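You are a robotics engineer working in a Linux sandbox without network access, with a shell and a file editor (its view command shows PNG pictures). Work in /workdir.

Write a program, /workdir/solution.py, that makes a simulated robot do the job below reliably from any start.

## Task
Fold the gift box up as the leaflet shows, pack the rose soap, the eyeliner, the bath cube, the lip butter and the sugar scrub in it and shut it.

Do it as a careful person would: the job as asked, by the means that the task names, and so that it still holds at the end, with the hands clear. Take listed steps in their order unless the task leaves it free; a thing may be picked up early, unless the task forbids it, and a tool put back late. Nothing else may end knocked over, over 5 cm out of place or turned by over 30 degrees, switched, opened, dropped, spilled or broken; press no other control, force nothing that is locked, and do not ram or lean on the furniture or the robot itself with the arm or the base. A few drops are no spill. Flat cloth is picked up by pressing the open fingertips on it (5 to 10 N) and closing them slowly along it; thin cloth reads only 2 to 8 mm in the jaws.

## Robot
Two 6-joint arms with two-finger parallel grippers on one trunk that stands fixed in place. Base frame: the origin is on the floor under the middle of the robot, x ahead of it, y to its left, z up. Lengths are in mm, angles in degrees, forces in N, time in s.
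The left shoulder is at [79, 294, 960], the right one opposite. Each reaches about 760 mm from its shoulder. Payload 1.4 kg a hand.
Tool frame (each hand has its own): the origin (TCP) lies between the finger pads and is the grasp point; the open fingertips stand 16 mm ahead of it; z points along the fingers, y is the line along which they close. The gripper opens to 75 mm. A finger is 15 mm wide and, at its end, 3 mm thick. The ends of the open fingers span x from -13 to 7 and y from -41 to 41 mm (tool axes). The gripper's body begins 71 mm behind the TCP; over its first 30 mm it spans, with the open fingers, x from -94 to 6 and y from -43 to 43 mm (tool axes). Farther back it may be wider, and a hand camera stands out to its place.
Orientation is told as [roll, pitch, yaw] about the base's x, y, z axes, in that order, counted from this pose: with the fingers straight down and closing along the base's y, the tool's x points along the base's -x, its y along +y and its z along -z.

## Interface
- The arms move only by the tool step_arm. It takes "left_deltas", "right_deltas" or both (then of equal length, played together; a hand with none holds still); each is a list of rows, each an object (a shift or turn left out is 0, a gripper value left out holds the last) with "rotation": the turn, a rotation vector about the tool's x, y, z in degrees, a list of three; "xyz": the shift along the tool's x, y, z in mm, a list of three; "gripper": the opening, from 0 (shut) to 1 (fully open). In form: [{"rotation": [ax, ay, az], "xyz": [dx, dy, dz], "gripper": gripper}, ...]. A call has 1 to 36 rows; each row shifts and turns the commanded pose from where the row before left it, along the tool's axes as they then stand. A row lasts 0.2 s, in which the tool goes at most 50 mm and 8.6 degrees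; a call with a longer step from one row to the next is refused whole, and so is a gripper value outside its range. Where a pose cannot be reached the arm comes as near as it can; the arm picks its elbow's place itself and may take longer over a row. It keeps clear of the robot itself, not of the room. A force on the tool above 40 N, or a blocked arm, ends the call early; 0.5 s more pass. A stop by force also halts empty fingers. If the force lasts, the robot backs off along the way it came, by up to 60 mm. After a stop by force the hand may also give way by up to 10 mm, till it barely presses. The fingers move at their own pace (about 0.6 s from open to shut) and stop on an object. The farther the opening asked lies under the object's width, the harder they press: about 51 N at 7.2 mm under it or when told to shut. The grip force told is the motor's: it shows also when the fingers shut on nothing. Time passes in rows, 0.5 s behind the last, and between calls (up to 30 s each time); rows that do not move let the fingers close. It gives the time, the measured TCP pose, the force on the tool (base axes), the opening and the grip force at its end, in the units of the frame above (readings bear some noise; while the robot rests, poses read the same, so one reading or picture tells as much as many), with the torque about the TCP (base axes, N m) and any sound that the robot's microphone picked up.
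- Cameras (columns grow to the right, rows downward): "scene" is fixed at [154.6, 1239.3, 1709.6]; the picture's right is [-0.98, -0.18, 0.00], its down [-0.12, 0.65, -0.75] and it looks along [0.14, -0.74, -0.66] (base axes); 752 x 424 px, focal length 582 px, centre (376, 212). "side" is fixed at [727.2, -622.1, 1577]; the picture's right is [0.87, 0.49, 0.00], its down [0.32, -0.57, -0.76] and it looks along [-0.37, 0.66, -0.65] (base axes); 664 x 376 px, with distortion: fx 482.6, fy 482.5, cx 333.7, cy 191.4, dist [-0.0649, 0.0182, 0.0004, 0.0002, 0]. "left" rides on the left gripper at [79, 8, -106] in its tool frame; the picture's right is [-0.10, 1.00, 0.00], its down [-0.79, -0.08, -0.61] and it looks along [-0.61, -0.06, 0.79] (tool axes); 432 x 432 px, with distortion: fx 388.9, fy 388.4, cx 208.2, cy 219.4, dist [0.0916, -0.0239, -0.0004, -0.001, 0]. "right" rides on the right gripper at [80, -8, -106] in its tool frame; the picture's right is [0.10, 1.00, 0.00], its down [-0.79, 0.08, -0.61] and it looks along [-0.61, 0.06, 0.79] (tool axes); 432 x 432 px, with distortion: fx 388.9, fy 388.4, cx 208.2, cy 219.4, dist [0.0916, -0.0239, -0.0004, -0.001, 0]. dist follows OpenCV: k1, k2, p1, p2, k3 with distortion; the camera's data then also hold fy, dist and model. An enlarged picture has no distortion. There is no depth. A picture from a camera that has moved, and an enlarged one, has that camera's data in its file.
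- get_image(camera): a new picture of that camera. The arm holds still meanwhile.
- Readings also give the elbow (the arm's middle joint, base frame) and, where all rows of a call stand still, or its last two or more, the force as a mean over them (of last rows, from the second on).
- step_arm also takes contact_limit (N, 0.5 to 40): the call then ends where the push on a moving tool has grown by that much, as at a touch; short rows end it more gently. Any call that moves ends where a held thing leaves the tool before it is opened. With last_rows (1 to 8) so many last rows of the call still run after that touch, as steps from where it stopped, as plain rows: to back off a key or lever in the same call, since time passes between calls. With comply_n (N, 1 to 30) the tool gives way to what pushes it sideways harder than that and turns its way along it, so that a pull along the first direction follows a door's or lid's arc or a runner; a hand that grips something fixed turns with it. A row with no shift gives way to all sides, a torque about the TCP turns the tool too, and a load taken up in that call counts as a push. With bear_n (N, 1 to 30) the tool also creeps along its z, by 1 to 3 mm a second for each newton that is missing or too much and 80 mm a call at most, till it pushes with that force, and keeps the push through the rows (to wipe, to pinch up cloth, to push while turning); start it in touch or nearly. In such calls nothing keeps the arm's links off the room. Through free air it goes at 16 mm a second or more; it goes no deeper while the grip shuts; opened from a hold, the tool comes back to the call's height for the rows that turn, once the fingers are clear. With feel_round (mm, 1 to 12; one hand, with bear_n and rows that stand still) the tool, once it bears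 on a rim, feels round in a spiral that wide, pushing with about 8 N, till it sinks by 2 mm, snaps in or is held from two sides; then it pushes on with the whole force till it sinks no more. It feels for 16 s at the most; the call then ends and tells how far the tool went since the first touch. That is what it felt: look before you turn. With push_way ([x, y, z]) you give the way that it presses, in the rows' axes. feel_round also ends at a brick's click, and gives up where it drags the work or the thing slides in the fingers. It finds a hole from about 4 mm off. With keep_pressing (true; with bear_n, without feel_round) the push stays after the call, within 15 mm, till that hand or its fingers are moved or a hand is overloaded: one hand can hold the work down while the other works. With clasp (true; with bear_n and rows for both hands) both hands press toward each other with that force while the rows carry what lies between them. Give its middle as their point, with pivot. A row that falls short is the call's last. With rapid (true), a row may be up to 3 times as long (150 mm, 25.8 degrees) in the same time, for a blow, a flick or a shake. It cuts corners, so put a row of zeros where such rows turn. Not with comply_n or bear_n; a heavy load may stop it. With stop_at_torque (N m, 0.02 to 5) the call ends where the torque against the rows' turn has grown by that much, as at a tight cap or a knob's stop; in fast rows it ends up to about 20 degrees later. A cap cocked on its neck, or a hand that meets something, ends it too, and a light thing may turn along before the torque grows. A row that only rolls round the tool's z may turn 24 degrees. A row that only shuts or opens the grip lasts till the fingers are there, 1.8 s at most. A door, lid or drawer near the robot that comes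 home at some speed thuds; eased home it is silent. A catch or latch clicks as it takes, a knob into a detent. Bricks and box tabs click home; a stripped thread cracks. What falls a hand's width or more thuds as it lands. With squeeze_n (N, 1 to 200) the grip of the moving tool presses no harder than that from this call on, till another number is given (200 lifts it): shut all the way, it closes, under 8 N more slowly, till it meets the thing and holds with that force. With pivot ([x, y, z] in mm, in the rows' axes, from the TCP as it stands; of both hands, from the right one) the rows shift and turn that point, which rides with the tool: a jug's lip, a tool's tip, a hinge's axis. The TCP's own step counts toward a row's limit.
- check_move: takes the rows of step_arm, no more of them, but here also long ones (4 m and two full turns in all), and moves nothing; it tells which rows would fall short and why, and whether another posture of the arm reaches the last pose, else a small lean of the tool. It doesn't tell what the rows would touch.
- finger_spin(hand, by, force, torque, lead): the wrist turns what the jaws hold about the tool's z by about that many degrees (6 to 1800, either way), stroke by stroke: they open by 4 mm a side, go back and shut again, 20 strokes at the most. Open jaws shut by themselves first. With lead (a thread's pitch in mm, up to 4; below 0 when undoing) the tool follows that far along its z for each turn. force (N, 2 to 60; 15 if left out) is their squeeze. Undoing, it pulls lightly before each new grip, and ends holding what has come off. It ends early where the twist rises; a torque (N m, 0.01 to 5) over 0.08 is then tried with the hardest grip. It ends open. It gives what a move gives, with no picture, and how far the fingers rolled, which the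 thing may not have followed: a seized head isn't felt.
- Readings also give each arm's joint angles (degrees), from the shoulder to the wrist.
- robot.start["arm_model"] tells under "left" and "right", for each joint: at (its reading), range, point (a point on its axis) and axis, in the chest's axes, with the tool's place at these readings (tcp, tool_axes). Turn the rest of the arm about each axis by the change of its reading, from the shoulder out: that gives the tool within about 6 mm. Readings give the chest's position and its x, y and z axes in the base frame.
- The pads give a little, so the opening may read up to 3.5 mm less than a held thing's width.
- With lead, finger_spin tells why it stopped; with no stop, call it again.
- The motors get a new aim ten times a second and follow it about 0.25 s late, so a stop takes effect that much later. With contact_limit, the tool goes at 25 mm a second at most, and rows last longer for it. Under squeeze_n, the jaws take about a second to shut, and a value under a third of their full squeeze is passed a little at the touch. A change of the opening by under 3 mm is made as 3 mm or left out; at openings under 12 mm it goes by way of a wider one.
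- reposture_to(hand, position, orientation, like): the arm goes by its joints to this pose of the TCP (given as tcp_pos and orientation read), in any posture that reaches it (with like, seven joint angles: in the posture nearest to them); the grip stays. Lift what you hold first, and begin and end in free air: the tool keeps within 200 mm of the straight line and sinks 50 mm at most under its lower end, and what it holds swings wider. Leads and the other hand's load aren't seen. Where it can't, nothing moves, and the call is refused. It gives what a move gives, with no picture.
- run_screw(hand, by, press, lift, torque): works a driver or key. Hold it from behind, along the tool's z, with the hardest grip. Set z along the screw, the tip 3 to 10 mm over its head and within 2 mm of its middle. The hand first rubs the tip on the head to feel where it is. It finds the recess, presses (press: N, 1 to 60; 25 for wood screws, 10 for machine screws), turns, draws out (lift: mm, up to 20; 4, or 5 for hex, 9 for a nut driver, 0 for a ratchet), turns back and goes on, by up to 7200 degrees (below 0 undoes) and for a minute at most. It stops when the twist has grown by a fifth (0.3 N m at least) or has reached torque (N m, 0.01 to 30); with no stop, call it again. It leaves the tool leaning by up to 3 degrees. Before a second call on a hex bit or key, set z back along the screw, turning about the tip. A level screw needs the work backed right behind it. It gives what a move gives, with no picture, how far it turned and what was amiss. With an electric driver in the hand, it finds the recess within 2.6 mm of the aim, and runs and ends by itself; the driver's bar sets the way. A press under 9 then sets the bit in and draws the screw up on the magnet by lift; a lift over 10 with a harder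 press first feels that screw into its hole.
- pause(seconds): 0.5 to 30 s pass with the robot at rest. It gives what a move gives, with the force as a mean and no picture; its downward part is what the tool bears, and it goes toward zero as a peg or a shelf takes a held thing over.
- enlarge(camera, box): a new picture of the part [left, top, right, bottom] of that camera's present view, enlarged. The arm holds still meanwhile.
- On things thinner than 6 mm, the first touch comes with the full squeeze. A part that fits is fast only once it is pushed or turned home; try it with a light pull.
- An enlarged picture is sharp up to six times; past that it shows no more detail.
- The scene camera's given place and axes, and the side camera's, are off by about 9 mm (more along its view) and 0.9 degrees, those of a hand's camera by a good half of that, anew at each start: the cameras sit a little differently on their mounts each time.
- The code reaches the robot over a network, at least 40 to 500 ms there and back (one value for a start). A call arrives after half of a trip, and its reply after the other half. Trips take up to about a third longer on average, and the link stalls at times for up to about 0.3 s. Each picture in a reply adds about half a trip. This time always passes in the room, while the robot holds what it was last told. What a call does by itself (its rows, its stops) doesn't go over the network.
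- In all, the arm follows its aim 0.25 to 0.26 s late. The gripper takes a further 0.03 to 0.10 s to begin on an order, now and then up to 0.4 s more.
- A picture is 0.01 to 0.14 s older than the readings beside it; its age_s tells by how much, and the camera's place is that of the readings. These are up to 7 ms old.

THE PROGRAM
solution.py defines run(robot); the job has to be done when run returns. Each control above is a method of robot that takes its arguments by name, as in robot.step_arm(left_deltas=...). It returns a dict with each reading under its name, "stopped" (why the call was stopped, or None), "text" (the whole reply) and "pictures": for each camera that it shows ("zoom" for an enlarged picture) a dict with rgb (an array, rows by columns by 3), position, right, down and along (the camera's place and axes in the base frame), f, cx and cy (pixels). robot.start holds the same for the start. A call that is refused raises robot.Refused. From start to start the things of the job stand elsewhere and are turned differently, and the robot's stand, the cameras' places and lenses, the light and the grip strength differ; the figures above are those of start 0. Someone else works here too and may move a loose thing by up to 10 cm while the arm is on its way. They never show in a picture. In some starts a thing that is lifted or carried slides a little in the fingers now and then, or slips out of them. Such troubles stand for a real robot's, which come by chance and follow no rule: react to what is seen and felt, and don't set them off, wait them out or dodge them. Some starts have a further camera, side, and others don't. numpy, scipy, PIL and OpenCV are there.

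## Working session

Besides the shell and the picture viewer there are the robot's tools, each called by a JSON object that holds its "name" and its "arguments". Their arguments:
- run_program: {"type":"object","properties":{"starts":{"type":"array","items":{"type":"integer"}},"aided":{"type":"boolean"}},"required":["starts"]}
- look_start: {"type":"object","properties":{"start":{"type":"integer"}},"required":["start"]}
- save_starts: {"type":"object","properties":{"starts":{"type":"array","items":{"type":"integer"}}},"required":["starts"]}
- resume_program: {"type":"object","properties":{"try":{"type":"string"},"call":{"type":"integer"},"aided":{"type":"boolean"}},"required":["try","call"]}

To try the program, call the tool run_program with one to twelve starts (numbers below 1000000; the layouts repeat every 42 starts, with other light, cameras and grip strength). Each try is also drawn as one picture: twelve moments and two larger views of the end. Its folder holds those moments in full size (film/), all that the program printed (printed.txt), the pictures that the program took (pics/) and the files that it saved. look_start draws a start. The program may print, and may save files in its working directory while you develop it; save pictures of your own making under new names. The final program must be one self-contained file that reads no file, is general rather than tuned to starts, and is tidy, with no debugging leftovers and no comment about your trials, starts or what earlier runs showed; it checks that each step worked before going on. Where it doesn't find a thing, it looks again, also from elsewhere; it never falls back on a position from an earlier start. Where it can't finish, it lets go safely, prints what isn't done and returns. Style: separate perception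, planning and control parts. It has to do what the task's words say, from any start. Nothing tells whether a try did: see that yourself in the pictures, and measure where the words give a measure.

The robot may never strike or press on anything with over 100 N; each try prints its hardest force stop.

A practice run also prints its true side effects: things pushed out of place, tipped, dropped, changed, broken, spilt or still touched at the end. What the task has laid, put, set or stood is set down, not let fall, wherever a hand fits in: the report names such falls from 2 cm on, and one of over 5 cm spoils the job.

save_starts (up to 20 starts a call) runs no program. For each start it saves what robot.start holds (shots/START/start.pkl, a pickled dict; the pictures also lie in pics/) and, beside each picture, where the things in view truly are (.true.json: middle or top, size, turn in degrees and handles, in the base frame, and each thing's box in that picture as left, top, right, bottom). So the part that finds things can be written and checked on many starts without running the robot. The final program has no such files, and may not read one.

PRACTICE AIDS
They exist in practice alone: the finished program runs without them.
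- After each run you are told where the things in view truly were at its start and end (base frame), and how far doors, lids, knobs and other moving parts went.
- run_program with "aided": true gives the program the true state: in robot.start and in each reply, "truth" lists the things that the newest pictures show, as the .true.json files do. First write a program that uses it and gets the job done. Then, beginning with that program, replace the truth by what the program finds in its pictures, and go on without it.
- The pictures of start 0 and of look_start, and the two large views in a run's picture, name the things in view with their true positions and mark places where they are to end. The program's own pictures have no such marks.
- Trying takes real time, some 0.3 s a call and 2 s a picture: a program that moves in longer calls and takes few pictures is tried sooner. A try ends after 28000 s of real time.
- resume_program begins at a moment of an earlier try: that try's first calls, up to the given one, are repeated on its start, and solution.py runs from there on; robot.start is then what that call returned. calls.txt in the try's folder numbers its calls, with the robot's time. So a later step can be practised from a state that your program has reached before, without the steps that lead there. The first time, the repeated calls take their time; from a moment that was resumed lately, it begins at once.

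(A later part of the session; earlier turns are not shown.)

```bash
cd /workdir && cat src/b_robot.py && cat src/c_box.py
```

```text
# ======================================================================================
# Models: the robot
# ======================================================================================
# An arm is described in its zero posture, with the upper arm upright and the hand pointing ahead.

SIGN = {"left": 1, "right": -1}
OTHER = {"left": "right", "right": "left"}
JAWS = 75.0
TIP_AHEAD = 16.0
ZERO_JOINTS = np.array([0.0, 0.0, 90.0, 0.0, 90.0, 0.0])
JOINT_LOW = np.array([-148.0, -88.0, 22.0, -88.0, 2.0, -118.0])
JOINT_HIGH = np.array([173.0, 118.0, 175.0, 88.0, 178.0, 118.0])
JOINT_POINTS = np.array([[60, 0, -40.9], [80, 0, 0], [80, 0, 264], [325, 0, 324], [399, 0, 363.5], [434.3, 0, 324]])
JOINT_AXES = {side: np.array([[0, 0, -s], Y, Y, Y, [0, 0, s], [-s, 0, 0]], float) for side, s in SIGN.items()}
ZERO_HAND = Pose(np.array([565.3 + TIP_AHEAD, 0.0, 280.0]), np.array([[0.0, 0, 1], [0, 1, 0], [-1, 0, 0]]))
SHOULDER = {side: np.array([60.0, 300.0 * s, 960.0]) for side, s in SIGN.items()}
LENS = {side: np.array([79.5, 8.0 * s, -122.0]) for side, s in SIGN.items()}
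LENS_ALONG = {side: unit([-0.61, -0.06 * s, 0.79]) for side, s in SIGN.items()}
MASSES = ((1, (80, 0, 132), 1.3), (2, (200, 0, 320), 1.0), (3, (380, 0, 350), 0.46), (4, (420, 0, 324), 0.35),
          (5, (495, 0, 322), 1.1))
MOTOR_GIVE = np.degrees(1 / np.array([300.0, 350.0, 300.0, 20.0, 10.0, 13.0]))  # degrees for each N m
GEAR_GIVE = np.array([0.12, 0.04, 0.07, 0.45, 0.57, 0.31])  # the part that the readings don't show
_SPIN = {side: np.array([np.cross(np.eye(3), a) for a in axes]) for side, axes in JOINT_AXES.items()}


def link_frames(side, joints):
    """Rotation and origin of the six links, for one posture or many."""
    joints = np.asarray(joints, float)
    angles = np.radians(joints - ZERO_JOINTS)[..., None, None]
    turns = np.eye(3) + np.sin(angles) * _SPIN[side] + (1 - np.cos(angles)) * (_SPIN[side] @ _SPIN[side])
    rotation, origin = np.eye(3), SHOULDER[side] * [0, 1, 1]
    rotations, origins = [], []
    for i, point in enumerate(JOINT_POINTS):
        turned = rotation @ turns[..., i, :, :]
        rotation, origin = turned, origin + (rotation - turned) @ point
        rotations.append(rotation)
        origins.append(origin)
    return np.stack(rotations, -3), np.stack(origins, -2)


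def hand_pose(side, joints):
    rotations, origins = link_frames(side, joints)
    return Pose(origins[5] + rotations[5] @ ZERO_HAND.point, rotations[5] @ ZERO_HAND.axes)


def joint_lines(side, joints):
    """Axis of each joint and a point on it."""
    rotations, origins = link_frames(side, joints)
    return (np.einsum("nij,nj->ni", rotations, JOINT_AXES[side]),
            origins + np.einsum("nij,nj->ni", rotations, JOINT_POINTS))


def joint_torques(side, joints, force, at):
    axes, points = joint_lines(side, joints)
    return (axes * np.cross(at - points, force)).sum(1) / 1000


def sag(side, joints):
    """How far the joints give under the arm's own weight."""
    rotations, origins = link_frames(side, joints)
    return GEAR_GIVE * sum(joint_torques(side, joints, -9.81 * mass * UP, origins[link] + rotations[link] @ centre)
                           * (np.arange(6) <= link) for link, centre, mass in MASSES)


def solve_joints(side, pose):
    """The joint angles for a pose; beyond the arm's reach they lie outside their range."""
    upper, fore, crook = 264.0, np.hypot(245, 60), np.degrees(np.arctan2(60, 245))
    wrist = pose.at([-44.0, 0.0, -166.3 - TIP_AHEAD]) - SHOULDER[side]
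    yaw = bearing(wrist)
    m = turn(-UP * yaw) @ pose.axes @ ZERO_HAND.axes.T
    pitch = np.degrees(np.arctan2(-m[2, 0], m[0, 0]))
    swing = np.degrees(np.arcsin(np.clip(m[1, 0], -1, 1)))
    roll = np.degrees(np.arctan2(-m[1, 2], m[1, 1]))
    ahead, up = np.hypot(wrist[0], wrist[1]) - 20 - 74 * cosd(pitch), wrist[2] + 74 * sind(pitch)
    span = np.clip(np.hypot(ahead, up), 20, upper + fore - 0.01)
    shoulder = np.degrees(np.arctan2(ahead, up) - np.arccos((upper**2 + span**2 - fore**2) / (2 * upper * span)))
    elbow = 180 + crook - np.degrees(np.arccos((upper**2 + fore**2 - span**2) / (2 * upper * fore)))
    elbow -= (np.hypot(ahead, up) - span) / 4
    s = SIGN[side]
    return np.array([-s * yaw, shoulder, elbow, pitch - shoulder - elbow + 90, 90 + s * swing, -s * roll])


def joint_room(joints):
    """How far the tightest joint is from its limit."""
    return np.minimum(joints - JOINT_LOW, JOINT_HIGH - joints).min(-1)


def _spheres():
    """Rows of link, centre, radius, jaw (-1, 1, or 0 for none) and part."""
    rows = [(0, (60, 0, -55), 48), (1, (80, 0, 0), 55), *[(1, (80, 0, z), 40) for z in (70, 130, 190)],
            (2, (80, 0, 264), 58), (2, (125, 0, 315), 48), *[(2, (x, 0, 324), 36) for x in (185, 230, 275)],
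            (3, (325, 0, 324), 48), (3, (360, 0, 360), 38), (3, (399, 0, 392), 45), (4, (408, 0, 324), 40)]
    rows = [(link, centre, radius, 0, 0 if link < 2 else 1) for link, centre, radius in rows]
    body = [((-44, 0, -132), 33), ((85, 0, -128), 25), ((52, 0, -130), 13), ((22, 0, -128), 14)]
    body += [((x, y, -103), 20) for x in (-76, -44, -12) for y in (-26, 0, 26)]
    rows += [(5, ZERO_HAND.at(centre), radius, 0, 2) for centre, radius in body]
    for jaw in (-1, 1):
        for depth, radius, places in ((3, 3, (4, -4)), (14, 4, (3, -6, -14)), (28, 5, (2, -8, -17, -26)),
                                      (44, 7, (0, -12, -24, -37)), (62, 11, (-3, -19, -35, -52)),
                                      (80, 13, (-8, -32, -56, -80))):
            rows += [(5, ZERO_HAND.at([x, jaw * (radius - 1), -depth]), radius, jaw, 4 if depth < 70 else 3)
                     for x in places]
    return [np.array(column) for column in zip(*rows)]


SPHERE_LINK, SPHERE_CENTRE, RADII, SPHERE_JAW, SPHERE_PART = _spheres()
UPPER_ARM, HAND, FINGERS = SPHERE_PART == 0, SPHERE_PART >= 2, SPHERE_PART == 4


def arm_spheres(side, joints, opening):
    """Centres of the spheres that cover an arm, for one posture or many."""
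    rotations, origins = link_frames(side, joints)
    centres = SPHERE_CENTRE + (np.asarray(opening, float)[..., None] * SPHERE_JAW / 2)[..., None] * Y
    return origins[..., SPHERE_LINK, :] + (rotations[..., SPHERE_LINK, :, :] @ centres[..., None])[..., 0]


class ArmModel:
    """An arm as it truly is. Its errors: shift (3) and tilt (2) of its foot, and an offset for each joint.

    Postures are given as the motors read them.
    """
    USUAL_SAG = np.array([0.0, 0.35, 0.45, 0.15, 0.0, 0.0])

    def __init__(self, side, errors):
        self.side, self.offsets = side, errors[5:11]
        self.tilt = turn(flat(errors[3:5]))
        self.shift = errors[:3] + SHOULDER[side] - self.tilt @ SHOULDER[side]

    def _placed(self, points):
        return points @ self.tilt.T + self.shift

    def _joints(self, posture):
        return posture + self.offsets + sag(self.side, posture)

    def pose(self, posture):
        pose = hand_pose(self.side, self._joints(posture))
        return Pose(self._placed(pose.point), self.tilt @ pose.axes)

    def spheres(self, postures, opening):
        return self._placed(arm_spheres(self.side, postures + self.offsets + self.USUAL_SAG, opening))

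    def twists(self, posture):
        """The twist (turn, shift) by which each error moves the hand."""
        axes, points = joint_lines(self.side, self._joints(posture))
        lines = [(X, SHOULDER[self.side]), (Y, SHOULDER[self.side]), *zip(axes @ self.tilt.T, self._placed(points))]
        return [[0, 0, 0, *axis] for axis in np.eye(3)] + [np.radians([*axis, *cross(at, axis)]) for axis, at in lines]

    def posture(self, pose, exact=False):
        joints = solve_joints(self.side, Pose((pose.point - self.shift) @ self.tilt, self.tilt.T @ pose.axes))
        return joints - self.offsets - (sag(self.side, joints) if exact else self.USUAL_SAG)


def beyond_trunk(points):
    """Distance to the plate that carries the arms and to the mast on it."""
    plate = beyond_box(points, np.array([-45.0, -450, 850]), np.array([165.0, 450, 893]))
    return np.minimum(plate, np.hypot(points[..., 0] + 50, points[..., 1]) - 45)


# ======================================================================================
# Models: the box
# ======================================================================================
# The flat blank has the axes u (to the box's right) and v (to its back); w is across the card.

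CARD = 3.0
FLOOR_Z = TABLE_Z + CARD


@dataclass(frozen=True, eq=False)
class Panel:
    """A convex panel. Its first side is the crease to its parent; `cut` lists its cut edges as polylines."""
    parent: str
    hinge: tuple
    outward: tuple
    outline: tuple
    cut: tuple

    def mirrored(self, parent):
        def flip(points):
            return tuple((-u, v) for u, v in points)
        return Panel(parent, *flip((self.hinge, self.outward)), flip(self.outline), tuple(map(flip, self.cut)))


def _panels():
    def both(*lines):
        return lines + tuple(tuple((-u, v) for u, v in line) for line in lines)

    def trapezium(a, b):
        return ((-a[0], a[1]), a, b, (-b[0], b[1]))

    def ear(s):
        rim = ((132.7, 84.6 * s), (132.7, 123.5 * s), (122.4, 143.5 * s), (84.4, 143.5 * s), (84.4, 84.6 * s))
        return Panel("right side", (108.0, 83.2 * s), (0, s), ((84.4, 83.2 * s), (132.7, 83.2 * s)) + rim[1:-1], (rim,))

    wing = ((77.6, 145.7), (85.9, 147.7), (94.7, 153.3), (104.6, 164.0), (113.3, 177.8), (122.2, 195.8),
            (122.2, 278.6), (77.6, 296.3))
    right = {
        "side": Panel("base", (81.5, 0.0), (1, 0), ((81.5, -84.6), (81.5, 84.6), (134.6, 84.6), (134.6, -84.6)),
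                      (((134.6, -84.6), (134.6, 84.6)),)),
        "front ear": ear(-1), "back ear": ear(1),
        "wing": Panel("lid", (76.8, 237.0), (1, 0), wing[-1:] + wing[:-1], (wing,))}
    panels = {
        "base": Panel(None, (0.0, 0.0), (0, 1), trapezium((81.5, -86.5), (81.5, 86.5)), ()),
        "front": Panel("base", (0.0, -86.5), (0, -1), trapezium((82.8, -86.5), (82.8, -141.0)),
                       both(((82.8, -88.0), (82.8, -141.0)))),
        "top": Panel("front", (0.0, -139.5), (0, -1), trapezium((79.0, -139.5), (79.0, -146.3)), ()),
        "inner": Panel("top", (0.0, -146.3), (0, -1), trapezium((79.0, -146.3), (76.0, -197.4)),
                       both(((79.0, -146.3), (76.0, -197.4), (63.0, -197.4)), ((60.1, -200.5), (29.5, -200.5)))
                       + (((26.0, -197.4), (-26.0, -197.4)),)),
        "back": Panel("base", (0.0, 86.5), (0, 1), trapezium((81.7, 86.5), (81.7, 139.8)),
                      both(((81.7, 88.0), (81.7, 139.8)))),
        "lid": Panel("back", (0.0, 139.5), (0, 1), trapezium((77.4, 139.5), (77.4, 302.4)), ()),
        "tuck": Panel("lid", (0.0, 302.4), (0, 1), trapezium((72.1, 302.4), (60.5, 347.3)),
                      (((72.1, 304.0), (60.5, 347.3), (-60.5, 347.3), (-72.1, 304.0)),))}
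    for name, panel in right.items():
        panels["right " + name] = panel
        panels["left " + name] = panel.mirrored(panel.parent.replace("right", "left"))
    return panels


PANELS = _panels()
NAMES = list(PANELS)
INDEX = {name: i for i, name in enumerate(NAMES)}
SLOTS = [((s * 26.8, -81.7), (s * 62.5, -81.7), (s * 62.5, -78.0), (s * 26.8, -78.0)) for s in (1, -1)]
_PLANES = [polygon_planes(panel.outline) for panel in PANELS.values()]
SIDE_NORMALS = np.array([np.resize(n, (8, 2)) for n, _ in _PLANES])
SIDE_OFFSETS = np.array([np.resize(d, 8) for _, d in _PLANES])


class Box:
    """The box's state: x, y and yaw of its base, then the angle of each crease."""

    def __init__(self, values):
        self.values = np.array(values, float)
        self.axes = turn(UP * self.values[2])
        self.centre = flat(self.values, TABLE_Z + CARD / 2)
        rotations, origins = [self.axes], [self.centre]
        for name, angle in zip(NAMES[1:], self.values[3:]):
            panel = PANELS[name]
            rotation, origin = rotations[INDEX[panel.parent]], origins[INDEX[panel.parent]]
            hinge = flat(panel.hinge)
            bent = rotation @ turn([panel.outward[1] * angle, -panel.outward[0] * angle, 0])
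            rotations.append(bent)
            origins.append(origin + (rotation - bent) @ hinge)
        self.rotations, self.origins = np.array(rotations), np.array(origins)

    @classmethod
    def blank(cls, x, y, yaw):
        return cls([x, y, yaw] + [0] * (len(NAMES) - 1))

    @staticmethod
    def slot(name):
        return 2 + INDEX[name]

    def __getitem__(self, name):
        return self.values[self.slot(name)]

    @property
    def place(self):
        return self.values[:3]

    def moved(self, place):
        return Box(np.concatenate([place, self.values[3:]]))

    def bent(self, angles):
        values = self.values.copy()
        for name, angle in angles.items():
            values[self.slot(name)] = angle
        return Box(values)

    def at(self, u, v, height=0.0):
        """A point in the base's axes, at a height over the table."""
        return flat(self.centre + self.axes @ [u, v, 0], TABLE_Z + height)

    def local(self, points):
        return (points - flat(self.centre, TABLE_Z)) @ self.axes

    def on(self, name, u, v, w=0.0):
        """Where a point of the flat blank is now."""
        return self.origins[INDEX[name]] + self.rotations[INDEX[name]] @ [u, v, w]

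    def carry(self, owners, points):
        return self.origins[owners] + np.einsum("nij,nj->ni", self.rotations[owners], points)

    def in_panels(self, points):
        """Points in the axes of each panel: panels x points x 3."""
        return (points[None] - self.origins[:, None]) @ self.rotations

    @staticmethod
    def beyond_outline(local):
        """How far points, given for each panel, lie outside its outline."""
        return (local[..., :2] @ SIDE_NORMALS.transpose(0, 2, 1) - SIDE_OFFSETS[:, None]).max(-1)

    def distances(self, points):
        """Distance of points to each panel: panels x points."""
        local = self.in_panels(points)
        return np.hypot(np.maximum(self.beyond_outline(local), 0), local[..., 2]) - CARD / 2

    def crossings(self, eye, points, slack=0.0):
        """Where the rays from `eye` through points meet each panel, in mm behind the points (inf: not at all)."""
        start = self.in_panels(eye[None])
        way = self.in_panels(points) - start
        share = -start[..., 2] / np.where(np.abs(way[..., 2]) < 1e-6, 1e-6, way[..., 2])
        hit = (self.beyond_outline(start + way * share[..., None]) < slack) & (share > 0)
        return np.where(hit, (share - 1) * np.linalg.norm(points - eye, axis=1), np.inf)

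    def corners(self, names=NAMES):
        return np.array([self.on(name, u, v) for name in names for u, v in PANELS[name].outline])


# ======================================================================================
# Models: the other things on the table
# ======================================================================================

LEAFLET_SLOPE = np.array([cosd(60), 0.0, sind(60)])
LEAFLET = np.array([TABLE_Z * UP + s * 203 * Y + h * 293 * LEAFLET_SLOPE for s, h in ((-1, 0), (1, 0), (1, 1), (-1, 1))])
```

```bash
cd /workdir && cat src/d_views.py && cat src/e_belief.py
```

```text
# ======================================================================================
# Perception: pictures
# ======================================================================================

FINGER_CORNERS = np.array([[9, -2, 3], [9, 5, 3], [-9, -2, 3], [-9, 5, 3], [9, 29, -62], [-58, -2, -54], [-96, -2, -78],
                           [-96, 24, -78], [9, -2, -80], [9, 30, -80]], float)
FINGERTIP = np.array([7.0, 1.5, 0.0])


def between(values, low, high, soft):
    """1 well inside a range, 0 well outside it."""
    return np.clip(np.minimum(values - low, high - values) / soft + 0.5, 0, 1)


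class View:
    """A picture with what the robot's joints and jaws read when it was taken."""

    def __init__(self, name, picture, postures, openings):
        self.name, self.told, self.postures, self.openings = name, Camera.of(picture), postures, openings
        if name in SIGN:
            hand = hand_pose(name, postures[name])
            self.mount = Pose((self.told.position - hand.point) @ hand.axes, hand.axes.T @ self.told.axes)
        self.rgb = cv2.GaussianBlur(picture["rgb"].astype(np.float32), (0, 0), 0.8)
        self.tone = np.ascontiguousarray(self.rgb[..., 2])
        red, green, blue = np.moveaxis(np.log(cv2.blur(self.rgb, (3, 3)) + 8), -1, 0)
        glare = np.clip((blue - np.log(215)) / np.log(255 / 215), 0, 1) * (red > np.log(245))
        self.card = (between(red + blue - 2 * green, 0.33 - 0.2 * glare, 0.85, 0.1) * between(red - blue, -0.25, 0.45, 0.1)
                     * between(red + blue, 2 * np.log(85), np.inf, 0.5)).astype(np.float32)
        self.free = np.ones_like(self.tone)

    def camera(self, errors):
        """The camera as it truly stands, and the twist (turn, shift) by which each error moves it.

        A camera has six errors of its mount: shift and turn. A hand's camera has its arm's errors before these.
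        """
        camera, twists = self.told, []
        if self.name in SIGN:
            model, posture = ArmModel(self.name, errors), self.postures[self.name]
            pose = model.pose(posture)
            camera, twists = camera.placed(pose.at(self.mount.point), pose.axes @ self.mount.axes), model.twists(posture)
        camera = camera.nudged(errors[-6:])
        twists += [[0, 0, 0, *axis] for axis in camera.axes.T]
        twists += [np.radians([*axis, *cross(camera.position, axis)]) for axis in camera.axes.T]
        return camera, np.array(twists)

    def moved(self, posture):
        """The view that this hand's camera would have in another posture, for planning."""
        view = copy.copy(self)
        view.postures = {**self.postures, self.name: posture}
        return view

    def mask_robot(self, camera, models):
        """Mark the pixels that the robot may cover."""
        self.free[:] = 1
        for side, model in models.items():
            if side == self.name:
                pose = model.pose(self.postures[side])
                for jaw in (-1, 1):
                    corners = (FINGER_CORNERS + Y * self.openings[side] / 2) * [1, jaw, 1] @ pose.axes.T + pose.point
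                    outline = cv2.convexHull(camera.project(corners).astype(np.int32))
                    cv2.fillConvexPoly(self.free, outline, 0)
                    cv2.polylines(self.free, [outline], True, 0, 8)
                self.free[-int(0.2 * camera.size[1]):] = 0
                continue
            centres = model.spheres(self.postures[side], self.openings[side])
            for pixel, depth, radius in zip(camera.project(centres), camera.depth(centres), RADII):
                if depth > 40:
                    cv2.circle(self.free, pixel.astype(int), int((radius + 10) * camera.focal[0] / depth), 0, -1)

    def usable(self, camera, pixels):
        return camera.shows(pixels) & (sample_image(self.free, pixels) > 0.99)

    def contrast(self, pixels, normals, shifts):
        """How well the picture steps from card to dark along the normals, at each shift: 0 to 1."""
        places = pixels[:, None] + shifts[..., None] * normals[:, None]
        bright, dark = (sample_image(self.tone, places + s * normals[:, None]) for s in (-1.2, 1.2))
        card = sample_image(self.card, places - 3.5 * normals[:, None])
        return (bright - dark) / (bright + 20) * np.clip(2 * card, 0, 1)

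    def fingertip(self, pixel):
        """The end of a finger that stands dark against the card near a pixel, or None."""
        left, top = np.maximum(np.round(pixel).astype(int) - 28, 0)
        tone, card = (image[top:top + 56, left:left + 56] for image in (self.tone, self.card))
        if card[:4].min() < 0.3 or card[:40, [0, -1]].mean() < 0.9:
            return None
        level = (np.median(tone[:4]) + tone.min()) / 2
        count, labels = cv2.connectedComponents((tone < level).astype(np.uint8))
        rows, columns = np.nonzero(labels)
        if count != 2 or not 6 < rows.min() < 44:
            return None
        end = rows < rows.min() + 4
        return np.array([left + columns[end].mean(), top + rows.min() - 0.5])


def rim_points(corners, inset, count=14):
    """Pairs of points just inside and just outside a convex outline."""
    inside, outside = [], []
    for a, b in zip(corners, np.roll(corners, -1, 0)):
        along, inward = unit(b - a), corners.mean(0) - a
        inward = unit(inward - along * (inward @ along))
        points = a + np.outer((np.arange(count) + 0.5) / count, b - a)
        inside.append(points + inset * inward)
        outside.append(points - inset * inward)
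    return np.vstack(inside), np.vstack(outside)


def outline_scores(view, camera, image, inside, outside, places, cap=1.0):
    """For each place of a rigid thing, how much higher the image is inside its outline than outside: -1 to 1."""
    a, b = (camera.project(put(points, places)) for points in (inside, outside))
    step = np.clip((sample_image(image, a) - sample_image(image, b)) / cap, -1, 1)
    return (step * view.usable(camera, a) * view.usable(camera, b)).mean(1)


def _edge_samples():
    """Rows of panel, point, outward direction and whether the edge is cut, every 5 mm along all edges."""
    rows = []

    def add(name, line, outward_of, cut):
        for a, b in zip(map(flat, line), map(flat, line[1:])):
            outward = unit(cross(b - a, UP))
            outward *= np.sign(outward @ outward_of(a))
            count = max(1, round(np.linalg.norm(b - a) / 5))
            rows.extend((INDEX[name], a + (b - a) * (i + 0.5) / count, outward, cut) for i in range(count))

    for name, panel in PANELS.items():
        middle = flat(np.mean(panel.outline, 0))
        for line in panel.cut:
            add(name, line, lambda point: point - middle, True)
        if panel.parent:
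            add(name, panel.outline[:2], lambda point: -flat(panel.outward), False)
            add(panel.parent, panel.outline[:2], lambda point: flat(panel.outward), False)
    for slot in SLOTS:
        add("base", slot + slot[:1], lambda point: flat(np.mean(slot, 0)) - point, True)
    return [np.array(column) for column in zip(*rows)]


EDGE_PANEL, EDGE_POINT, EDGE_OUTWARD, EDGE_CUT = _edge_samples()
BELOW = np.eye(len(NAMES), dtype=bool)  # BELOW[a, b]: panel b moves with the crease of panel a
for _name in NAMES[1:]:
    BELOW[:, INDEX[_name]] |= BELOW[:, INDEX[PANELS[_name].parent]]


@dataclass
class Edges:
    """Places where a camera should see a step from card to dark: against the room, or at a cut face."""
    panel: np.ndarray
    points: np.ndarray
    darkward: np.ndarray
    outline: np.ndarray
    cut: np.ndarray

    @classmethod
    def of(cls, box, eye, panels=slice(None)):
        chosen = np.isin(EDGE_PANEL, np.arange(len(NAMES))[panels])
        panel, cut = EDGE_PANEL[chosen], EDGE_CUT[chosen]
        middle = box.carry(panel, EDGE_POINT[chosen])
        outward = np.einsum("nij,nj->ni", box.rotations[panel], EDGE_OUTWARD[chosen])
        sight = unit(eye - middle)
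        face = box.rotations[panel, :, 2]
        face = face * np.sign((face * sight).sum(1, keepdims=True))
        facing, cut_seen = (face * sight).sum(1), (outward * sight).sum(1)
        away = unit(outward * facing[:, None] - face * cut_seen[:, None] + 1e-9)
        near, far = middle + face * CARD / 2, middle - face * CARD / 2
        shown = box.crossings(eye, near - 0.5 * away, 1.0).min(0) > -4
        beyond = box.crossings(eye, np.where(cut_seen[:, None] > 0, far, near) + away * (3 - 1.7 * cut[:, None])).min(0)
        backed = np.isfinite(box.crossings(eye, near - 3 * away).min(0))
        slot = cut & (panel == INDEX["base"])
        strip = cut & (cut_seen > 0.35)
        first = shown & backed & (strip | slot | np.isinf(beyond))
        second = shown & strip & ~slot & np.isfinite(beyond) & (beyond > 0)
        parts = ((panel, panel), (near, far), (away, -away), (np.isinf(beyond), ~strip), (cut, cut))
        return cls(*[np.concatenate([a[first], b[second]]) for a, b in parts])

    def seen(self, view, camera):
        """The edges that lie in the picture, with their pixels and normals there."""
        pixels = camera.project(self.points)
        keep = view.usable(camera, pixels) & (camera.depth(self.points) > 40)
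        edges = Edges(*[values[keep] for values in vars(self).values()])
        slopes = np.stack([camera.project(edges.points + axis) - pixels[keep] for axis in np.eye(3)], -1)
        normals = unit(np.einsum("nij,nj->ni", slopes, edges.darkward) + 1e-9)
        return edges, pixels[keep], normals, np.einsum("ni,nij->nj", normals, slopes)


def box_twists(box):
    """The twist by which each of the box's values moves the panels below it."""
    twists = [[0, 0, 0, *X], [0, 0, 0, *Y], np.radians([*UP, *cross(box.centre, UP)])]
    for name in NAMES[1:]:
        panel = PANELS[name]
        axis = box.rotations[INDEX[name]] @ cross(flat(panel.outward), UP)
        twists.append(np.radians([*axis, *cross(box.on(name, *panel.hinge), axis)]))
    return np.array(twists)


def twist_slopes(points, gradients, twists):
    """Change of measurements with given gradients when their points are moved by each twist."""
    return np.hstack([np.cross(points, gradients), gradients]) @ twists.T


# ======================================================================================
# Perception: one estimate of the box and of the errors of arms and cameras
# ======================================================================================

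MOUNT_SPREAD, MOUNT_PLAY = [2.5, 3.5, 5.5, 0.4, 0.4, 0.4], [0.15, 0.15, 0.15, 0.02, 0.02, 0.02]
ARM_SPREAD = [7.0, 5.0, 2.5, 0.45, 0.7, 0.6, 0.8, 0.8, 2.6, 1.3, 2.8] + MOUNT_SPREAD
ARM_PLAY = np.array([0.1, 0.1, 0.1, 0.01, 0.01, 0.1, 0.04, 0.04, 0.1, 0.1, 0.06] + MOUNT_PLAY)
FIXED_SPREAD = [6.0, 6.0, 10.0, 0.7, 0.7, 0.7]
FIXED_PLAY = np.array([0.3, 0.3, 0.5, 0.02, 0.02, 0.02])
BOX_VALUES = 2 + len(NAMES)
_ENDS = np.cumsum([0, BOX_VALUES] + 2 * [len(ARM_SPREAD)] + 2 * [len(FIXED_SPREAD)])
BLOCKS = {name: slice(*_ENDS[i:i + 2]) for i, name in enumerate(("box", "left", "right", "scene", "side"))}
EDGE_STEP = 0.13


class Belief:
    """Mean and covariance, refined with each picture by fitting the box's edges."""

    def __init__(self):
        spread = [200, 200, 40] + [0.2] * (BOX_VALUES - 3) + 2 * ARM_SPREAD + 2 * FIXED_SPREAD
        self.mean, self.covariance = np.zeros(len(spread)), np.diag(np.square(spread))

    @property
    def box(self):
        return Box(self.mean[:BOX_VALUES])

    def spread(self, name):
        return np.sqrt(self.covariance[Box.slot(name), Box.slot(name)])

    def model(self, side):
        return ArmModel(side, self.mean[BLOCKS[side]])

    def camera(self, view):
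        return view.camera(self.mean[BLOCKS[view.name]])[0]

    def mask(self, view):
        view.mask_robot(self.camera(view), {side: self.model(side) for side in SIGN})

    def loosen(self, slots, spreads):
        self.covariance[slots, slots] += np.square(spreads)

    def expect_place(self, place, shift, yaw):
        self.mean[:3] = place
        self.loosen([0, 1, 2], [shift, shift, yaw])

    def expect_angle(self, name, angle, spread):
        slot = Box.slot(name)
        self.mean[slot] = angle
        self.covariance[slot], self.covariance[:, slot] = 0, 0
        self.loosen(slot, spread)

    def find_blank(self, view):
        """Search the whole table for the flat blank; tells how well it was found."""
        self.mask(view)
        camera = self.camera(view)
        rim = Edges.of(Box.blank(0, 0, 0), UP * 1e5)
        points, outward = rim.points[rim.outline][::4], rim.darkward[rim.outline][::4]
        place, score = np.array([430.0, 200, 0]), 0
        for inset, reach, step in ((22, (240, 360, 180), (30, 30, 9)), (8, (32, 32, 9), (8, 8, 3))):
            places = grid(place, reach, step)
            scores = outline_scores(view, camera, view.card, points - inset * outward, points + inset * outward, places)
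            place, score = places[scores.argmax()], scores.max()
        self.mean[:3] = place
        return score

    def update(self, view, reach=0.0):
        """Fit a picture; gives the share of the expected edges that it shows. A poor fit changes nothing.

        The box is first searched for, as far as the doubt about it goes and `reach` beyond.
        """
        self.mask(view)
        block, play = BLOCKS[view.name], ARM_PLAY if view.name in SIGN else FIXED_PLAY
        size = len(self.mean)
        prior = np.concatenate([self.mean, 0 * play])
        weights = np.diag(np.concatenate([np.zeros(size), play**-2]))
        weights[:size, :size] = np.linalg.inv(self.covariance)
        state = prior.copy()
        state[:3] = self._search_place(view, reach)
        share = 0.0
        for radius in (12, 8, 5, None, 5, 3.5, 3, 3):
            camera, twists = view.camera(state[block] + state[size:])
            if radius is None:
                state[:BOX_VALUES] = self._search_angles(view, camera, Box(state[:BOX_VALUES])).values
                continue
            box = Box(state[:BOX_VALUES])
            panels = self._known_panels() if share == 0 else slice(None)
            edges, pixels, normals, gradients = Edges.of(box, camera.position, panels).seen(view, camera)
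            if len(pixels) < 15:
                return 0.0
            offsets, found = self._nearest_steps(view, pixels, normals, radius)
            slopes = np.zeros((len(offsets), len(state)))
            slopes[:, :BOX_VALUES] = twist_slopes(edges.points, gradients, box_twists(box))
            slopes[:, 3:BOX_VALUES] *= BELOW[1:, edges.panel].T
            slopes[:, block] = slopes[:, size:] = -twist_slopes(edges.points, gradients, twists)
            noise = np.hypot(max(radius / 5, 0.6), np.linalg.norm(gradients, axis=1) * np.where(edges.cut, 0.25, 0.8))
            tips = self._fingertip_terms(view, camera, twists, state)
            step = np.zeros_like(state)
            for _ in range(5):
                misfit = (offsets - slopes @ step) / noise
                trust = found / (1 + (misfit / 1.5)**2)**2 / noise**2 / 5
                information = weights + slopes.T @ (slopes * trust[:, None]) + tips[0]
                step = np.linalg.solve(information, slopes.T @ (trust * offsets) + tips[1] + weights @ (prior - state))
            state += step
            if radius <= 5:
                share = np.mean(found & (np.abs(misfit) < 2.5)) + 1e-6
        if share > 0.45:
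            self.mean, self.covariance = state[:size], np.linalg.inv(information)[:size, :size]
        return share

    def promise(self, view):
        """How much a view would tell: the gain in information, and the number of edge samples on each panel."""
        block, box = BLOCKS[view.name], self.box
        camera, twists = view.camera(self.mean[block])
        edges, _, _, gradients = Edges.of(box, camera.position).seen(view, camera)
        moving = twist_slopes(edges.points, gradients, box_twists(box))
        moving[:, 3:] *= BELOW[1:, edges.panel].T
        slopes = np.hstack([moving, -twist_slopes(edges.points, gradients, twists)]) / 2
        slots = np.r_[BLOCKS["box"], block]
        play = np.diag(np.r_[np.zeros(BOX_VALUES), ARM_PLAY if view.name in SIGN else FIXED_PLAY]**2)
        gain = np.linalg.slogdet(np.eye(len(slots)) + slopes.T @ slopes @ (self.covariance[np.ix_(slots, slots)] + play))[1]
        gain -= np.linalg.slogdet(np.eye(len(slots)) + slopes.T @ slopes @ play)[1]
        return gain / 2, np.bincount(edges.panel, minlength=len(NAMES))

    def _known_panels(self):
        doubtful = np.array([False] + [self.spread(name) > 6 for name in NAMES[1:]])
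        return ~BELOW[doubtful].any(0)

    @staticmethod
    def _nearest_steps(view, pixels, normals, radius):
        shifts = np.arange(-radius - 1, radius + 1.1, 0.5)
        contrast = view.contrast(pixels, normals, shifts[None])
        best = np.clip((contrast * np.exp(-0.5 * (shifts / radius)**2)).argmax(1), 1, len(shifts) - 2)
        before, peak, after = (contrast[np.arange(len(best)), best + k] for k in (-1, 0, 1))
        fine = np.clip(0.5 * (before - after) / np.minimum(before - 2 * peak + after, -1e-6), -1, 1)
        return shifts[best] + 0.5 * fine + 0.2, peak > EDGE_STEP

    def _fingertip_terms(self, view, camera, twists, state):
        """What the fingertips in a hand's own picture tell about its camera's mount."""
        information, pull = np.zeros((len(state), len(state))), np.zeros(len(state))
        if view.name in SIGN and view.openings[view.name] > JAWS - 3:
            block = BLOCKS[view.name]
            pose = ArmModel(view.name, state[block] + state[len(self.mean):]).pose(view.postures[view.name])
            for jaw in (-1, 1):
                tip = pose.at((FINGERTIP + Y * view.openings[view.name] / 2) * [1, jaw, 1])
                pixel = camera.project(tip)
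                found = view.fingertip(pixel)
                if found is not None:
                    slopes = np.zeros((2, len(state)))
                    gradients = (camera.project(tip + np.eye(3)) - pixel).T
                    slopes[:, block.stop - 6:block.stop] = -twist_slopes(tip, gradients, twists[-6:])
                    trust = 0.2 / (1 + np.sum((found - pixel)**2) / 100)
                    information += trust * slopes.T @ slopes
                    pull += trust * slopes.T @ (found - pixel)
        return information, pull

    def _search_place(self, view, reach):
        camera, twists = view.camera(self.mean[BLOCKS[view.name]])
        box = self.box
        edges, _, _, gradients = Edges.of(box, camera.position, self._known_panels()).seen(view, camera)
        if edges.outline.sum() < 15:
            return box.place
        slopes = np.zeros((len(gradients), len(self.mean)))
        slopes[:, :3] = twist_slopes(edges.points, gradients, box_twists(box)[:3])
        slopes[:, BLOCKS[view.name]] = -twist_slopes(edges.points, gradients, twists)
        doubt = np.sqrt(((slopes @ self.covariance) * slopes).sum(1)) / np.linalg.norm(gradients, axis=1)
        reach = min(reach + 2.5 * np.percentile(doubt, 80), 130)
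        edges = Edges.of(box, camera.position, self._known_panels())
        chosen = np.flatnonzero(edges.outline)[::2]
        points, darkward = box.local(edges.points[chosen]) + UP * TABLE_Z, edges.darkward[chosen] @ box.axes
        place = box.place
        while reach > 3:
            step = max(reach / 6, 2)
            places = grid(place, (reach, reach, min(reach / 3.5, 25)), (step, step, step / 2.5))
            inset = 0.5 * step + 1.5
            scores = outline_scores(view, camera, view.card, points - inset * darkward, points + inset * darkward, places)
            place = places[(scores * (1 - 0.1 * np.linalg.norm((places - place)[:, :2], axis=1) / reach)).argmax()]
            reach = 1.5 * step if step > 2 else 0
        return place

    def _search_angles(self, view, camera, box):
        return box


def find_leaflet(view, camera):
    """Place of the leaflet's lower edge, and how well it was found."""
    image = np.log(view.rgb.min(2) + 20)
    place, score = np.array([700.0, 200, 0]), 0
    for inset, reach, step in ((25, (225, 400, 45), (25, 25, 7.5)), (10, (32, 32, 9), (8, 8, 3)), (5, (9, 9, 3), (3, 3, 1))):
        places = grid(place, reach, step)
        scores = outline_scores(view, camera, image, *rim_points(LEAFLET, inset), places, 0.35)
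        place, score = places[scores.argmax()], scores.max()
    return place, score
```

```bash
cd /workdir && cat dev/e_base.py && cat dev/mk.py && cat tmp/lib.py && cat tmp/t11.py && ls dev tmp runs
```

```text
import numpy as np, cv2, pickle, time
from scipy.spatial.transform import Rotation as Rot
np.set_printoptions(precision=1,suppress=True,linewidth=200)
R0=np.diag([-1.,1.,-1.])
def rpy(a): return Rot.from_euler('xyz',a,degrees=True).as_matrix()@R0
def torpy(R): return Rot.from_matrix(R@R0).as_euler('xyz',degrees=True)
def rv(v): return Rot.from_rotvec(np.radians(v)).as_matrix()
def logr(R): return np.degrees(Rot.from_matrix(R).as_rotvec())
LOG=[]
class Bot:
    def __init__(s,robot):
        s.robot=robot; s.r=dict(robot.start); s.cmd={}
        s.last=s.r
        if RESUME:
            LOG.extend(RESUME['log']);s.cams=RESUME['cams'];s.cmd=dict(LOG[-1]['cmd']);s.r={**LOG[-1]['state'],**s.r}
        else:
            s.cams=robot.start['pictures']
            for h in ('left','right'): s.sync(h)
    def pose(s,h): return np.array(s.r[h+'_tcp_pos'],float),rpy(s.r[h+'_orientation'])
    def sync(s,h): s.cmd[h]=s.pose(h)
    def call(s,name,**k):
        r=getattr(s.robot,name)(**k); s.r.update(r); s.last=r
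        LOG.append(dict(name=name,args=k,r={a:b for a,b in r.items() if a!='pictures'},cmd=dict(s.cmd),state={a:b for a,b in s.r.items() if a not in('pictures','truth','text','arm_model')}))
        return r
    def rows(s,h,poses,grip=None):
        p,R=s.cmd[h];out=[]
        for q,Q in poses:
            row={'xyz':[float(x) for x in R.T@(q-p)],'rotation':[float(x) for x in logr(R.T@Q)]}
            if grip is not None: row['gripper']=grip
            out.append(row);p,R=q,Q
        s.cmd[h]=(p,R);return out
    def line(s,h,p,R=None,v=40,w=8,n=None):
        p0,Q=s.cmd[h];p=np.array(p,float);R=Q if R is None else R
        d=logr(Q.T@R)
        n=n or max(1,int(np.ceil(max(np.linalg.norm(p-p0)/v,np.linalg.norm(d)/w))))
        return [(p0+(p-p0)*(i+1)/n,Q@rv(d*(i+1)/n)) for i in range(n)]
    def play(s,h,poses,grip=None,**k):
        for i in range(0,len(poses),36):
            r=s.call('step_arm',**{h+'_deltas':s.rows(h,poses[i:i+36],grip)},**k)
            if r['stopped'] or 'out of reach' in r['text']: print('STOP',str(r['stopped'])[:70],[x for x in r['text'].split('\n') if 'reach' in x]);s.sync(h);LOG[-1]['cmd']=dict(s.cmd);break
        return r
    def go(s,h,p,R=None,grip=None,v=40,w=8,n=None,**k):
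        return s.play(h,s.line(h,p,R,v,w,n),grip,**k)
    def show(s,h,tag=''):
        p,R=s.pose(h);c,C=s.cmd[h]
        print(tag,h,'t',s.r['time'],'p',p,'err',p-c,logr(R@C.T),'F',np.array(s.r[h+'_wrist_force']),'w',s.r[h+'_width'],s.last.get('stopped'))
def save(): pickle.dump(LOG,open('log.pkl','wb'))
def Rx(a): return rv([a,0,0])
def Ry(a): return rv([0,a,0])
def Rz(a): return rv([0,0,a])
RZ=np.array([[0,0,1.],[0,1,0],[-1,0,0]])
LO=np.array([-148,-88,2,-88,2,-118.]);HI=np.array([173,118,175,88,178,118.])
L1=264.;L2=np.hypot(245,60);A2=np.degrees(np.arctan2(60,245))
def ik(h,p,R):
    sg=1 if h=='left' else -1
    W=np.asarray(p,float)-166.3*R[:,2]-44*R[:,0]-[60,300*sg,960]
    yaw=np.degrees(np.arctan2(W[1],W[0]))
    M=Rz(-yaw)@R@RZ.T
    b=np.degrees(np.arcsin(np.clip(M[1,0],-1,1)));a=np.degrees(np.arctan2(-M[2,0],M[0,0]))
    c=np.degrees(np.arctan2(-M[1,2],M[1,1]))
    x=np.hypot(W[0],W[1])-20-74*np.cos(np.radians(a));z=W[2]+74*np.sin(np.radians(a))
    d=np.hypot(x,z)
    if d>L1+L2-0.01 or d<20: return None
    q2=np.degrees(np.arctan2(x,z)-np.arccos((L1**2+d*d-L2**2)/(2*L1*d)))
    el=np.degrees(np.arccos((L1**2+L2**2-d*d)/(2*L1*L2)))
    q3=180-el+A2
    q4=a-q2-(q3-90)
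    return np.array([-sg*yaw,q2,q3,q4,90+sg*b,-sg*c])
def margin(h,p,R):
    q=ik(h,p,R)
    return -99 if q is None else min((q-LO).min(),(HI-q).min(),q[2]-A2-8)
def frame(z,y=None,x=None):
    z=np.array(z,float);z/=np.linalg.norm(z)
    if y is not None:
        x=np.cross(y,z)
    else: x=np.array(x,float)-z*(z@np.array(x,float))
    x/=np.linalg.norm(x)
    return np.stack([x,np.cross(z,x),z],1)
def proj(c,P):
    P=np.asarray(P,float)-c['position']
    z=P@c['along'];x=P@c['right']/z;y=P@c['down']/z
    if 'dist' in c:
        k1,k2,p1,p2,k3=c['dist'];r2=x*x+y*y
        g=1+k1*r2+k2*r2**2+k3*r2**3
        x,y=x*g+2*p1*x*y+p2*(r2+2*x*x),y*g+p1*(r2+2*y*y)+2*p2*x*y
    return np.stack([c['f']*x+c['cx'],c.get('fy',c['f'])*y+c['cy']],-1)
def zoom(b,cam,P,size):
    c=b.cams[cam];u,v=proj(c,P);d=(np.array(P)-c['position'])@c['along']
    hh=size*c['f']/d/2;H,W=c['rgb'].shape[:2]
    return b.call('enlarge',camera=cam,box=[int(max(0,u-hh)),int(max(0,v-hh)),int(min(W,u+hh)),int(min(H,v+hh))])
def tr(b,tag=''):
    T={t['name']:t for t in b.last.get('truth') or []}
    s=' '.join('%s=%.0f'%(''.join(w[0] for w in n.split()[2:]),t['now']) for n,t in sorted(T.items()) if 'now' in t)
    g=T.get('gift box')
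    print('   ',tag,'T',(g['centre'],g['yaw'],g['tilt']) if g else None,s)
    return T
JP=np.array([[60,0,-40.9],[80,0,0],[80,0,264.],[325,0,324],[399,0,363.5],[434.3,0,324]])
JA=np.array([[0,0,-1.],[0,1,0],[0,1,0],[0,1,0],[0,0,1],[-1,0,0]])
Q0=np.array([0,0,90,0,90,0.])
def chain(h,q):
    sg=1 if h=='left' else -1
    R=np.eye(3);t=np.array([0,300.*sg,960]);P=[];A=[];Fr=[]
    for i in range(6):
        a=JA[i]*(sg if i in(0,4,5) else 1)
        P.append(t+R@JP[i]);A.append(R@a)
        r=rv(a*(q[i]-Q0[i]));t=t+R@(JP[i]-r@JP[i]);R=R@r;Fr.append((t,R))
    return t+R@[565.3,0,280],R@RZ,np.array(P),np.array(A),Fr
def jac(h,q,pt=None):
    p,R,P,A,_=chain(h,q)
    if pt is not None: p=pt
    return np.vstack([np.cross(A,p-P).T,A.T])
def jq(s,h): return np.delete(np.array(s[h+'_joint angles'],float),2)
KQ=np.array([300,350,300,20,10,13.])
def tip(p,R): return np.array(p,float)-16*R[:,2]
def ff(h,pt,R,F):
    q=ik(h,tip(pt,R),R);J=jac(h,q,np.array(pt,float))[:3]/1000
    return chain(h,q+np.degrees(J.T@np.array(F,float)/KQ))[:2]
def tipnow(b,h):
    p,R=b.pose(h);return p+16*R[:,2]
def sh(b,h,tag=''):
    T={t['name']:t for t in b.last.get('truth') or []}
    s=' '.join('%s=%.0f'%(''.join(w[0] for w in n.split()[2:]),t['now']) for n,t in sorted(T.items()) if 'now' in t and abs(t['now'])>0.5)
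    g=T.get('gift box')
    print(tag,h[0],'t%.0f'%b.r['time'],tipnow(b,h),'F',np.array(b.r[h+'_wrist_force']),'w%.0f'%b.r[h+'_width'],(g['centre'],g['yaw'],g['tilt']) if g else None,s)
def box(b):
    g=[t for t in b.r['truth'] if t['name']=='gift box'][0];C=np.array(g['centre']);B=Rz(g['yaw'])
    return (lambda u,v,z:C+B@[u,v,z]),B
def ffp(h,pt,R,F,off=(0,0,16),M=(0,0,0)):
    pt=np.array(pt,float);q=ik(h,pt-R@np.array(off,float),R)
    J=jac(h,q,pt);tau=J[:3].T@np.array(F,float)/1000+J[3:].T@np.array(M,float)
    return chain(h,q+np.degrees(tau/KQ))[:2]
UP=np.array([0,0,1.])
def hand(n,th,be,fl):
    return rv(np.cross(n,UP)*th)@frame([0,0,-1],y=n*fl)@Ry(be)
def jmove(b,h,p,R,grip=None,z=860):
    p0,Q=b.cmd[h];P=[]
    if p0[2]<z: P+=b.line(h,[p0[0],p0[1],z]);p0=P[-1][0]
    p1=np.array([p[0],p[1],max(z,p[2])])
    qa,qb=ik(h,p0,Q),ik(h,p1,R)
    for n in range(1,200):
        L=[chain(h,qa+(qb-qa)*i/n)[:2] for i in range(n+1)]
        if all(np.linalg.norm(a[0]-c[0])<45 and np.linalg.norm(logr(a[1].T@c[1]))<8.3 for a,c in zip(L,L[1:])): break
    P+=L[1:]
    n=int(np.ceil((p1[2]-p[2])/30))
    P+=[(p1+(p-p1)*(i+1)/n,R) for i in range(n)]
    return b.play(h,P,grip)
FL={'ls':((-81.5,0),(-1,0),53),'rs':((81.5,0),(1,0),53),'rw':((76.8,237),(1,0),45),'lw':((-76.8,237),(-1,0),45),'t':((0,302.4),(0,1),45.6),'iw':((0,-139.5),(0,-1),58)}
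def hinge(b,k):
    W,B=box(b);(u,v),n,L=FL[k]
    return W(u,v,0)*[1,1,0]+[0,0,743],B@[n[0],n[1],0],L
def pick(h,H,n,ths):
    return max(((min(margin(h,tip(H,hand(n,t,be,fl)),hand(n,t,be,fl)) for t in ths)-abs(be)*.2,be,fl) for be in(0,-15,-30) for fl in(1,-1)))
def pry(b,h,k,top=42,D=25,sq=30):
    H,n,L=hinge(b,k);m,be,fl=pick(h,H,n,(0,top));print(k,'pry',round(m),be,fl)
    w=min(75,L+22);A=H-n*10
    off=np.array([7 if be<0 else 0,-fl*(w/2+1),16]);R=hand(n,-3,be,fl)
    jmove(b,h,A-R@off+[0,0,10],R,grip=w/75)
    b.go(h,A-R@off+[0,0,-3],R,n=3)
    b.go(h,*ffp(h,A,R,[0,0,-D],off),n=3);sh(b,h,'press')
    b.go(h,*b.cmd[h],grip=(L-5)/75,n=1,squeeze_n=sq);sh(b,h,'squeeze')
    w1=b.r[h+'_width'];A=A+n*(w-w1)/2;off[1]=-fl*(w1/2+1)
    b.play(h,[ffp(h,A,hand(n,x,be,fl),[0,0,-D],off) for x in np.linspace(-3,top,9)[1:]]);sh(b,h,top)
    R=hand(n,top,be,fl)
    b.go(h,*ffp(h,A,R,[0,0,0],off),n=2)
    b.go(h,b.cmd[h][0]+[0,0,8],grip=(w1+10)/75,n=2)
    b.go(h,b.cmd[h][0]+[0,0,40]);sh(b,h,'rest')
def pinch(b,h,k,top,lean=15,zc=9,deep=8):
    H,n,L=hinge(b,k);m,be,fl=pick(h,H,n,(-lean,0,top));print(k,'pinch',round(m),be,fl)
    R=hand(n,-lean,be,fl);off=np.array([7 if be<0 else 0,0,16]);C=H+n*(L-18)+[0,0,zc-3]
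    jmove(b,h,C-R@off,R,grip=56/75);sh(b,h,'over')
    b.go(h,*b.cmd[h],grip=0,n=1,squeeze_n=200);sh(b,h,'closed')
    def at(t):
        R=hand(n,t,be,fl);return C*[1,1,0]+[0,0,742]+deep*(UP*np.cos(np.radians(t))-n*np.sin(np.radians(t))),R
    a0=-lean
    for a in (30,top):
        b.play(h,[ffp(h,*at(x),[0,0,-8],off) for x in np.linspace(a0,a,int(abs(a-a0)/6)+2)[1:]]);a0=a;sh(b,h,a)
    b.play(h,[(at(x)[0]-at(x)[1]@off+[0,0,5],at(x)[1]) for x in np.linspace(top,5,int(top/6)+2)],grip=0.2)
    b.go(h,b.cmd[h][0]+[0,0,70],grip=0.4);sh(b,h,'rest')
def drag(b,h,uv,to,yaw,D=10):
    W,B=box(b);P=W(*uv,0)*[1,1,0]+[0,0,743];y0=logr(B)[2]
    R=rpy([0,0,-20 if h=='left' else 20]);jmove(b,h,tip(P+[0,0,10],R),R,grip=1)
    b.go(h,tip(P-[0,0,3],R),n=3)
    b.go(h,*ffp(h,P,R,[0,0,-D]),n=2)
    Q=np.array([*to,743.])+Rz(yaw)@[*uv,0];d=Q-P;F=d/np.linalg.norm(d)*.45*D+[0,0,-D]
    n=int(max(np.linalg.norm(d)/15,abs(yaw-y0)/4))+2
    b.go(h,*ffp(h,P,R,F),n=1)
    b.play(h,[ffp(h,P+d*t,Rz((yaw-y0)*t)@R,F) for t in np.linspace(0,1,n)]);R=Rz(yaw-y0)@R
    b.go(h,*ffp(h,Q,R,[0,0,-D]),n=1)
    b.go(h,tip(Q+[0,0,5],R),R,n=2);b.go(h,tip(Q+[0,0,60],R));sh(b,h,'dragged')
import sys,pickle,base64,glob,re,os
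src=open('/workdir/dev/e_base.py').read()
head='RESUME=None\n'
if len(sys.argv)>2:
    d=glob.glob(f'/workdir/runs/{sys.argv[2]}*')[0];n=int(sys.argv[3])
    L=pickle.load(open(d+'/log.pkl','rb'))[:n]
    s=int(re.search(r'start(\d+)',d).group(1))
    st=pickle.load(open(f'/workdir/shots/{s}/start.pkl','rb'))
    cams={k:{a:(b if a!='rgb' else b[...,:0]) for a,b in v.items()} for k,v in st['pictures'].items()}
    head='import pickle,base64\nRESUME=pickle.loads(base64.b64decode(%r))\n'%base64.b64encode(pickle.dumps(dict(log=L,cams=cams)))
open('/workdir/solution.py','w').write(head+src+open('/workdir/dev/'+sys.argv[1]).read())
import glob,pickle,sys
for f in sorted(glob.glob('/workdir/src/[a-y]_*.py')): exec(compile(open(f).read(),f,'exec'))
from PIL import Image
np.set_printoptions(precision=1,suppress=True,linewidth=200)
def start(s): return pickle.load(open(f'/workdir/shots/{s}/start.pkl','rb'))
def truth(s):
    import json
    T={}
    for f in glob.glob(f'/workdir/shots/{s}/pics/*.true.json'):
        for t in json.load(open(f))['things']: T[t['name']]=t
    return T
def montage(ims,cols,out='/workdir/tmp/m.png'):
    h=max(i.shape[0] for i in ims);w=max(i.shape[1] for i in ims);M=np.zeros((h*((len(ims)+cols-1)//cols),w*cols,3),np.uint8)
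    for k,i in enumerate(ims): M[k//cols*h:k//cols*h+i.shape[0],k%cols*w:k%cols*w+i.shape[1]]=i
    Image.fromarray(M).save(out)
exec(open('/workdir/tmp/lib.py').read())
import time
exec('def truth_box'+open('/workdir/tmp/e_fit0.py').read().split('def truth_box')[1])
def mkview(name,pic,st): return View(name,pic,{h:np.delete(np.array(st[h+'_joint angles']),2) for h in SIGN},{h:st[h+'_width'] for h in SIGN})
def draw(B,v,rgb):
    cam=B.camera(v);e,p,n,g=Edges.of(B.box,cam.position).seen(v,cam);im=(rgb*(.7+.3*v.free[...,None])).astype(np.uint8)
    for x,c in zip(p,e.cut): cv2.circle(im,tuple(np.round(x).astype(int)),1,(0,255,0) if c else (0,0,255),-1)
    return im
if __name__=='__main__':
  for s in range(46):
    st=start(s);g=truth(s)['gift box'];B=Belief();t=time.time();v=mkview('scene',st['pictures']['scene'],st)
    sc=B.find_blank(v);p0=B.box.place;sh=B.update(v);p1=B.box.place;lf=find_leaflet(v,B.camera(v))
    v=mkview('left',st['pictures']['left'],st);sh2=B.update(v)
    T=[*g['centre'][:2],g['yaw']];print(s,'%.2f'%sc,p1-T,'%.2f'%sh,'left %.2f'%sh2,B.box.place-T,B.mean[BLOCKS['left']][6:9],'leaf',lf[0],'%.2f'%lf[1],'%.1f'%(time.time()-t))
dev:
e1.py
e2.py
e3.py
e4.py
e5.py
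e6.py
e7.py
e8.py
e9.py
e_base.py
mk.py

runs:
004_start3
005_start9
006_start2
007_start9
008_start9
009_start9
010_start9
011_start9
012_start38
013_start38
014_start38
015_start38
016_start9
017_start18
018_start18
019_start18
020_start9
021_start18
022_start18
022_start28
022_start9

tmp:
e_fit0.py
fits.pkl
fits2.pkl
lay0.png
lay1.png
lib.py
m.png
mont.py
outl.pkl
t1.py
t10.py
t11.py
t12.py
t13.py
t14.py
t15.py
t16.py
t17.py
t2.py
t3.py
t4.py
t5.py
t6.py
t7.py
t8.py
t9.py
tiltmap.py
util.py
```

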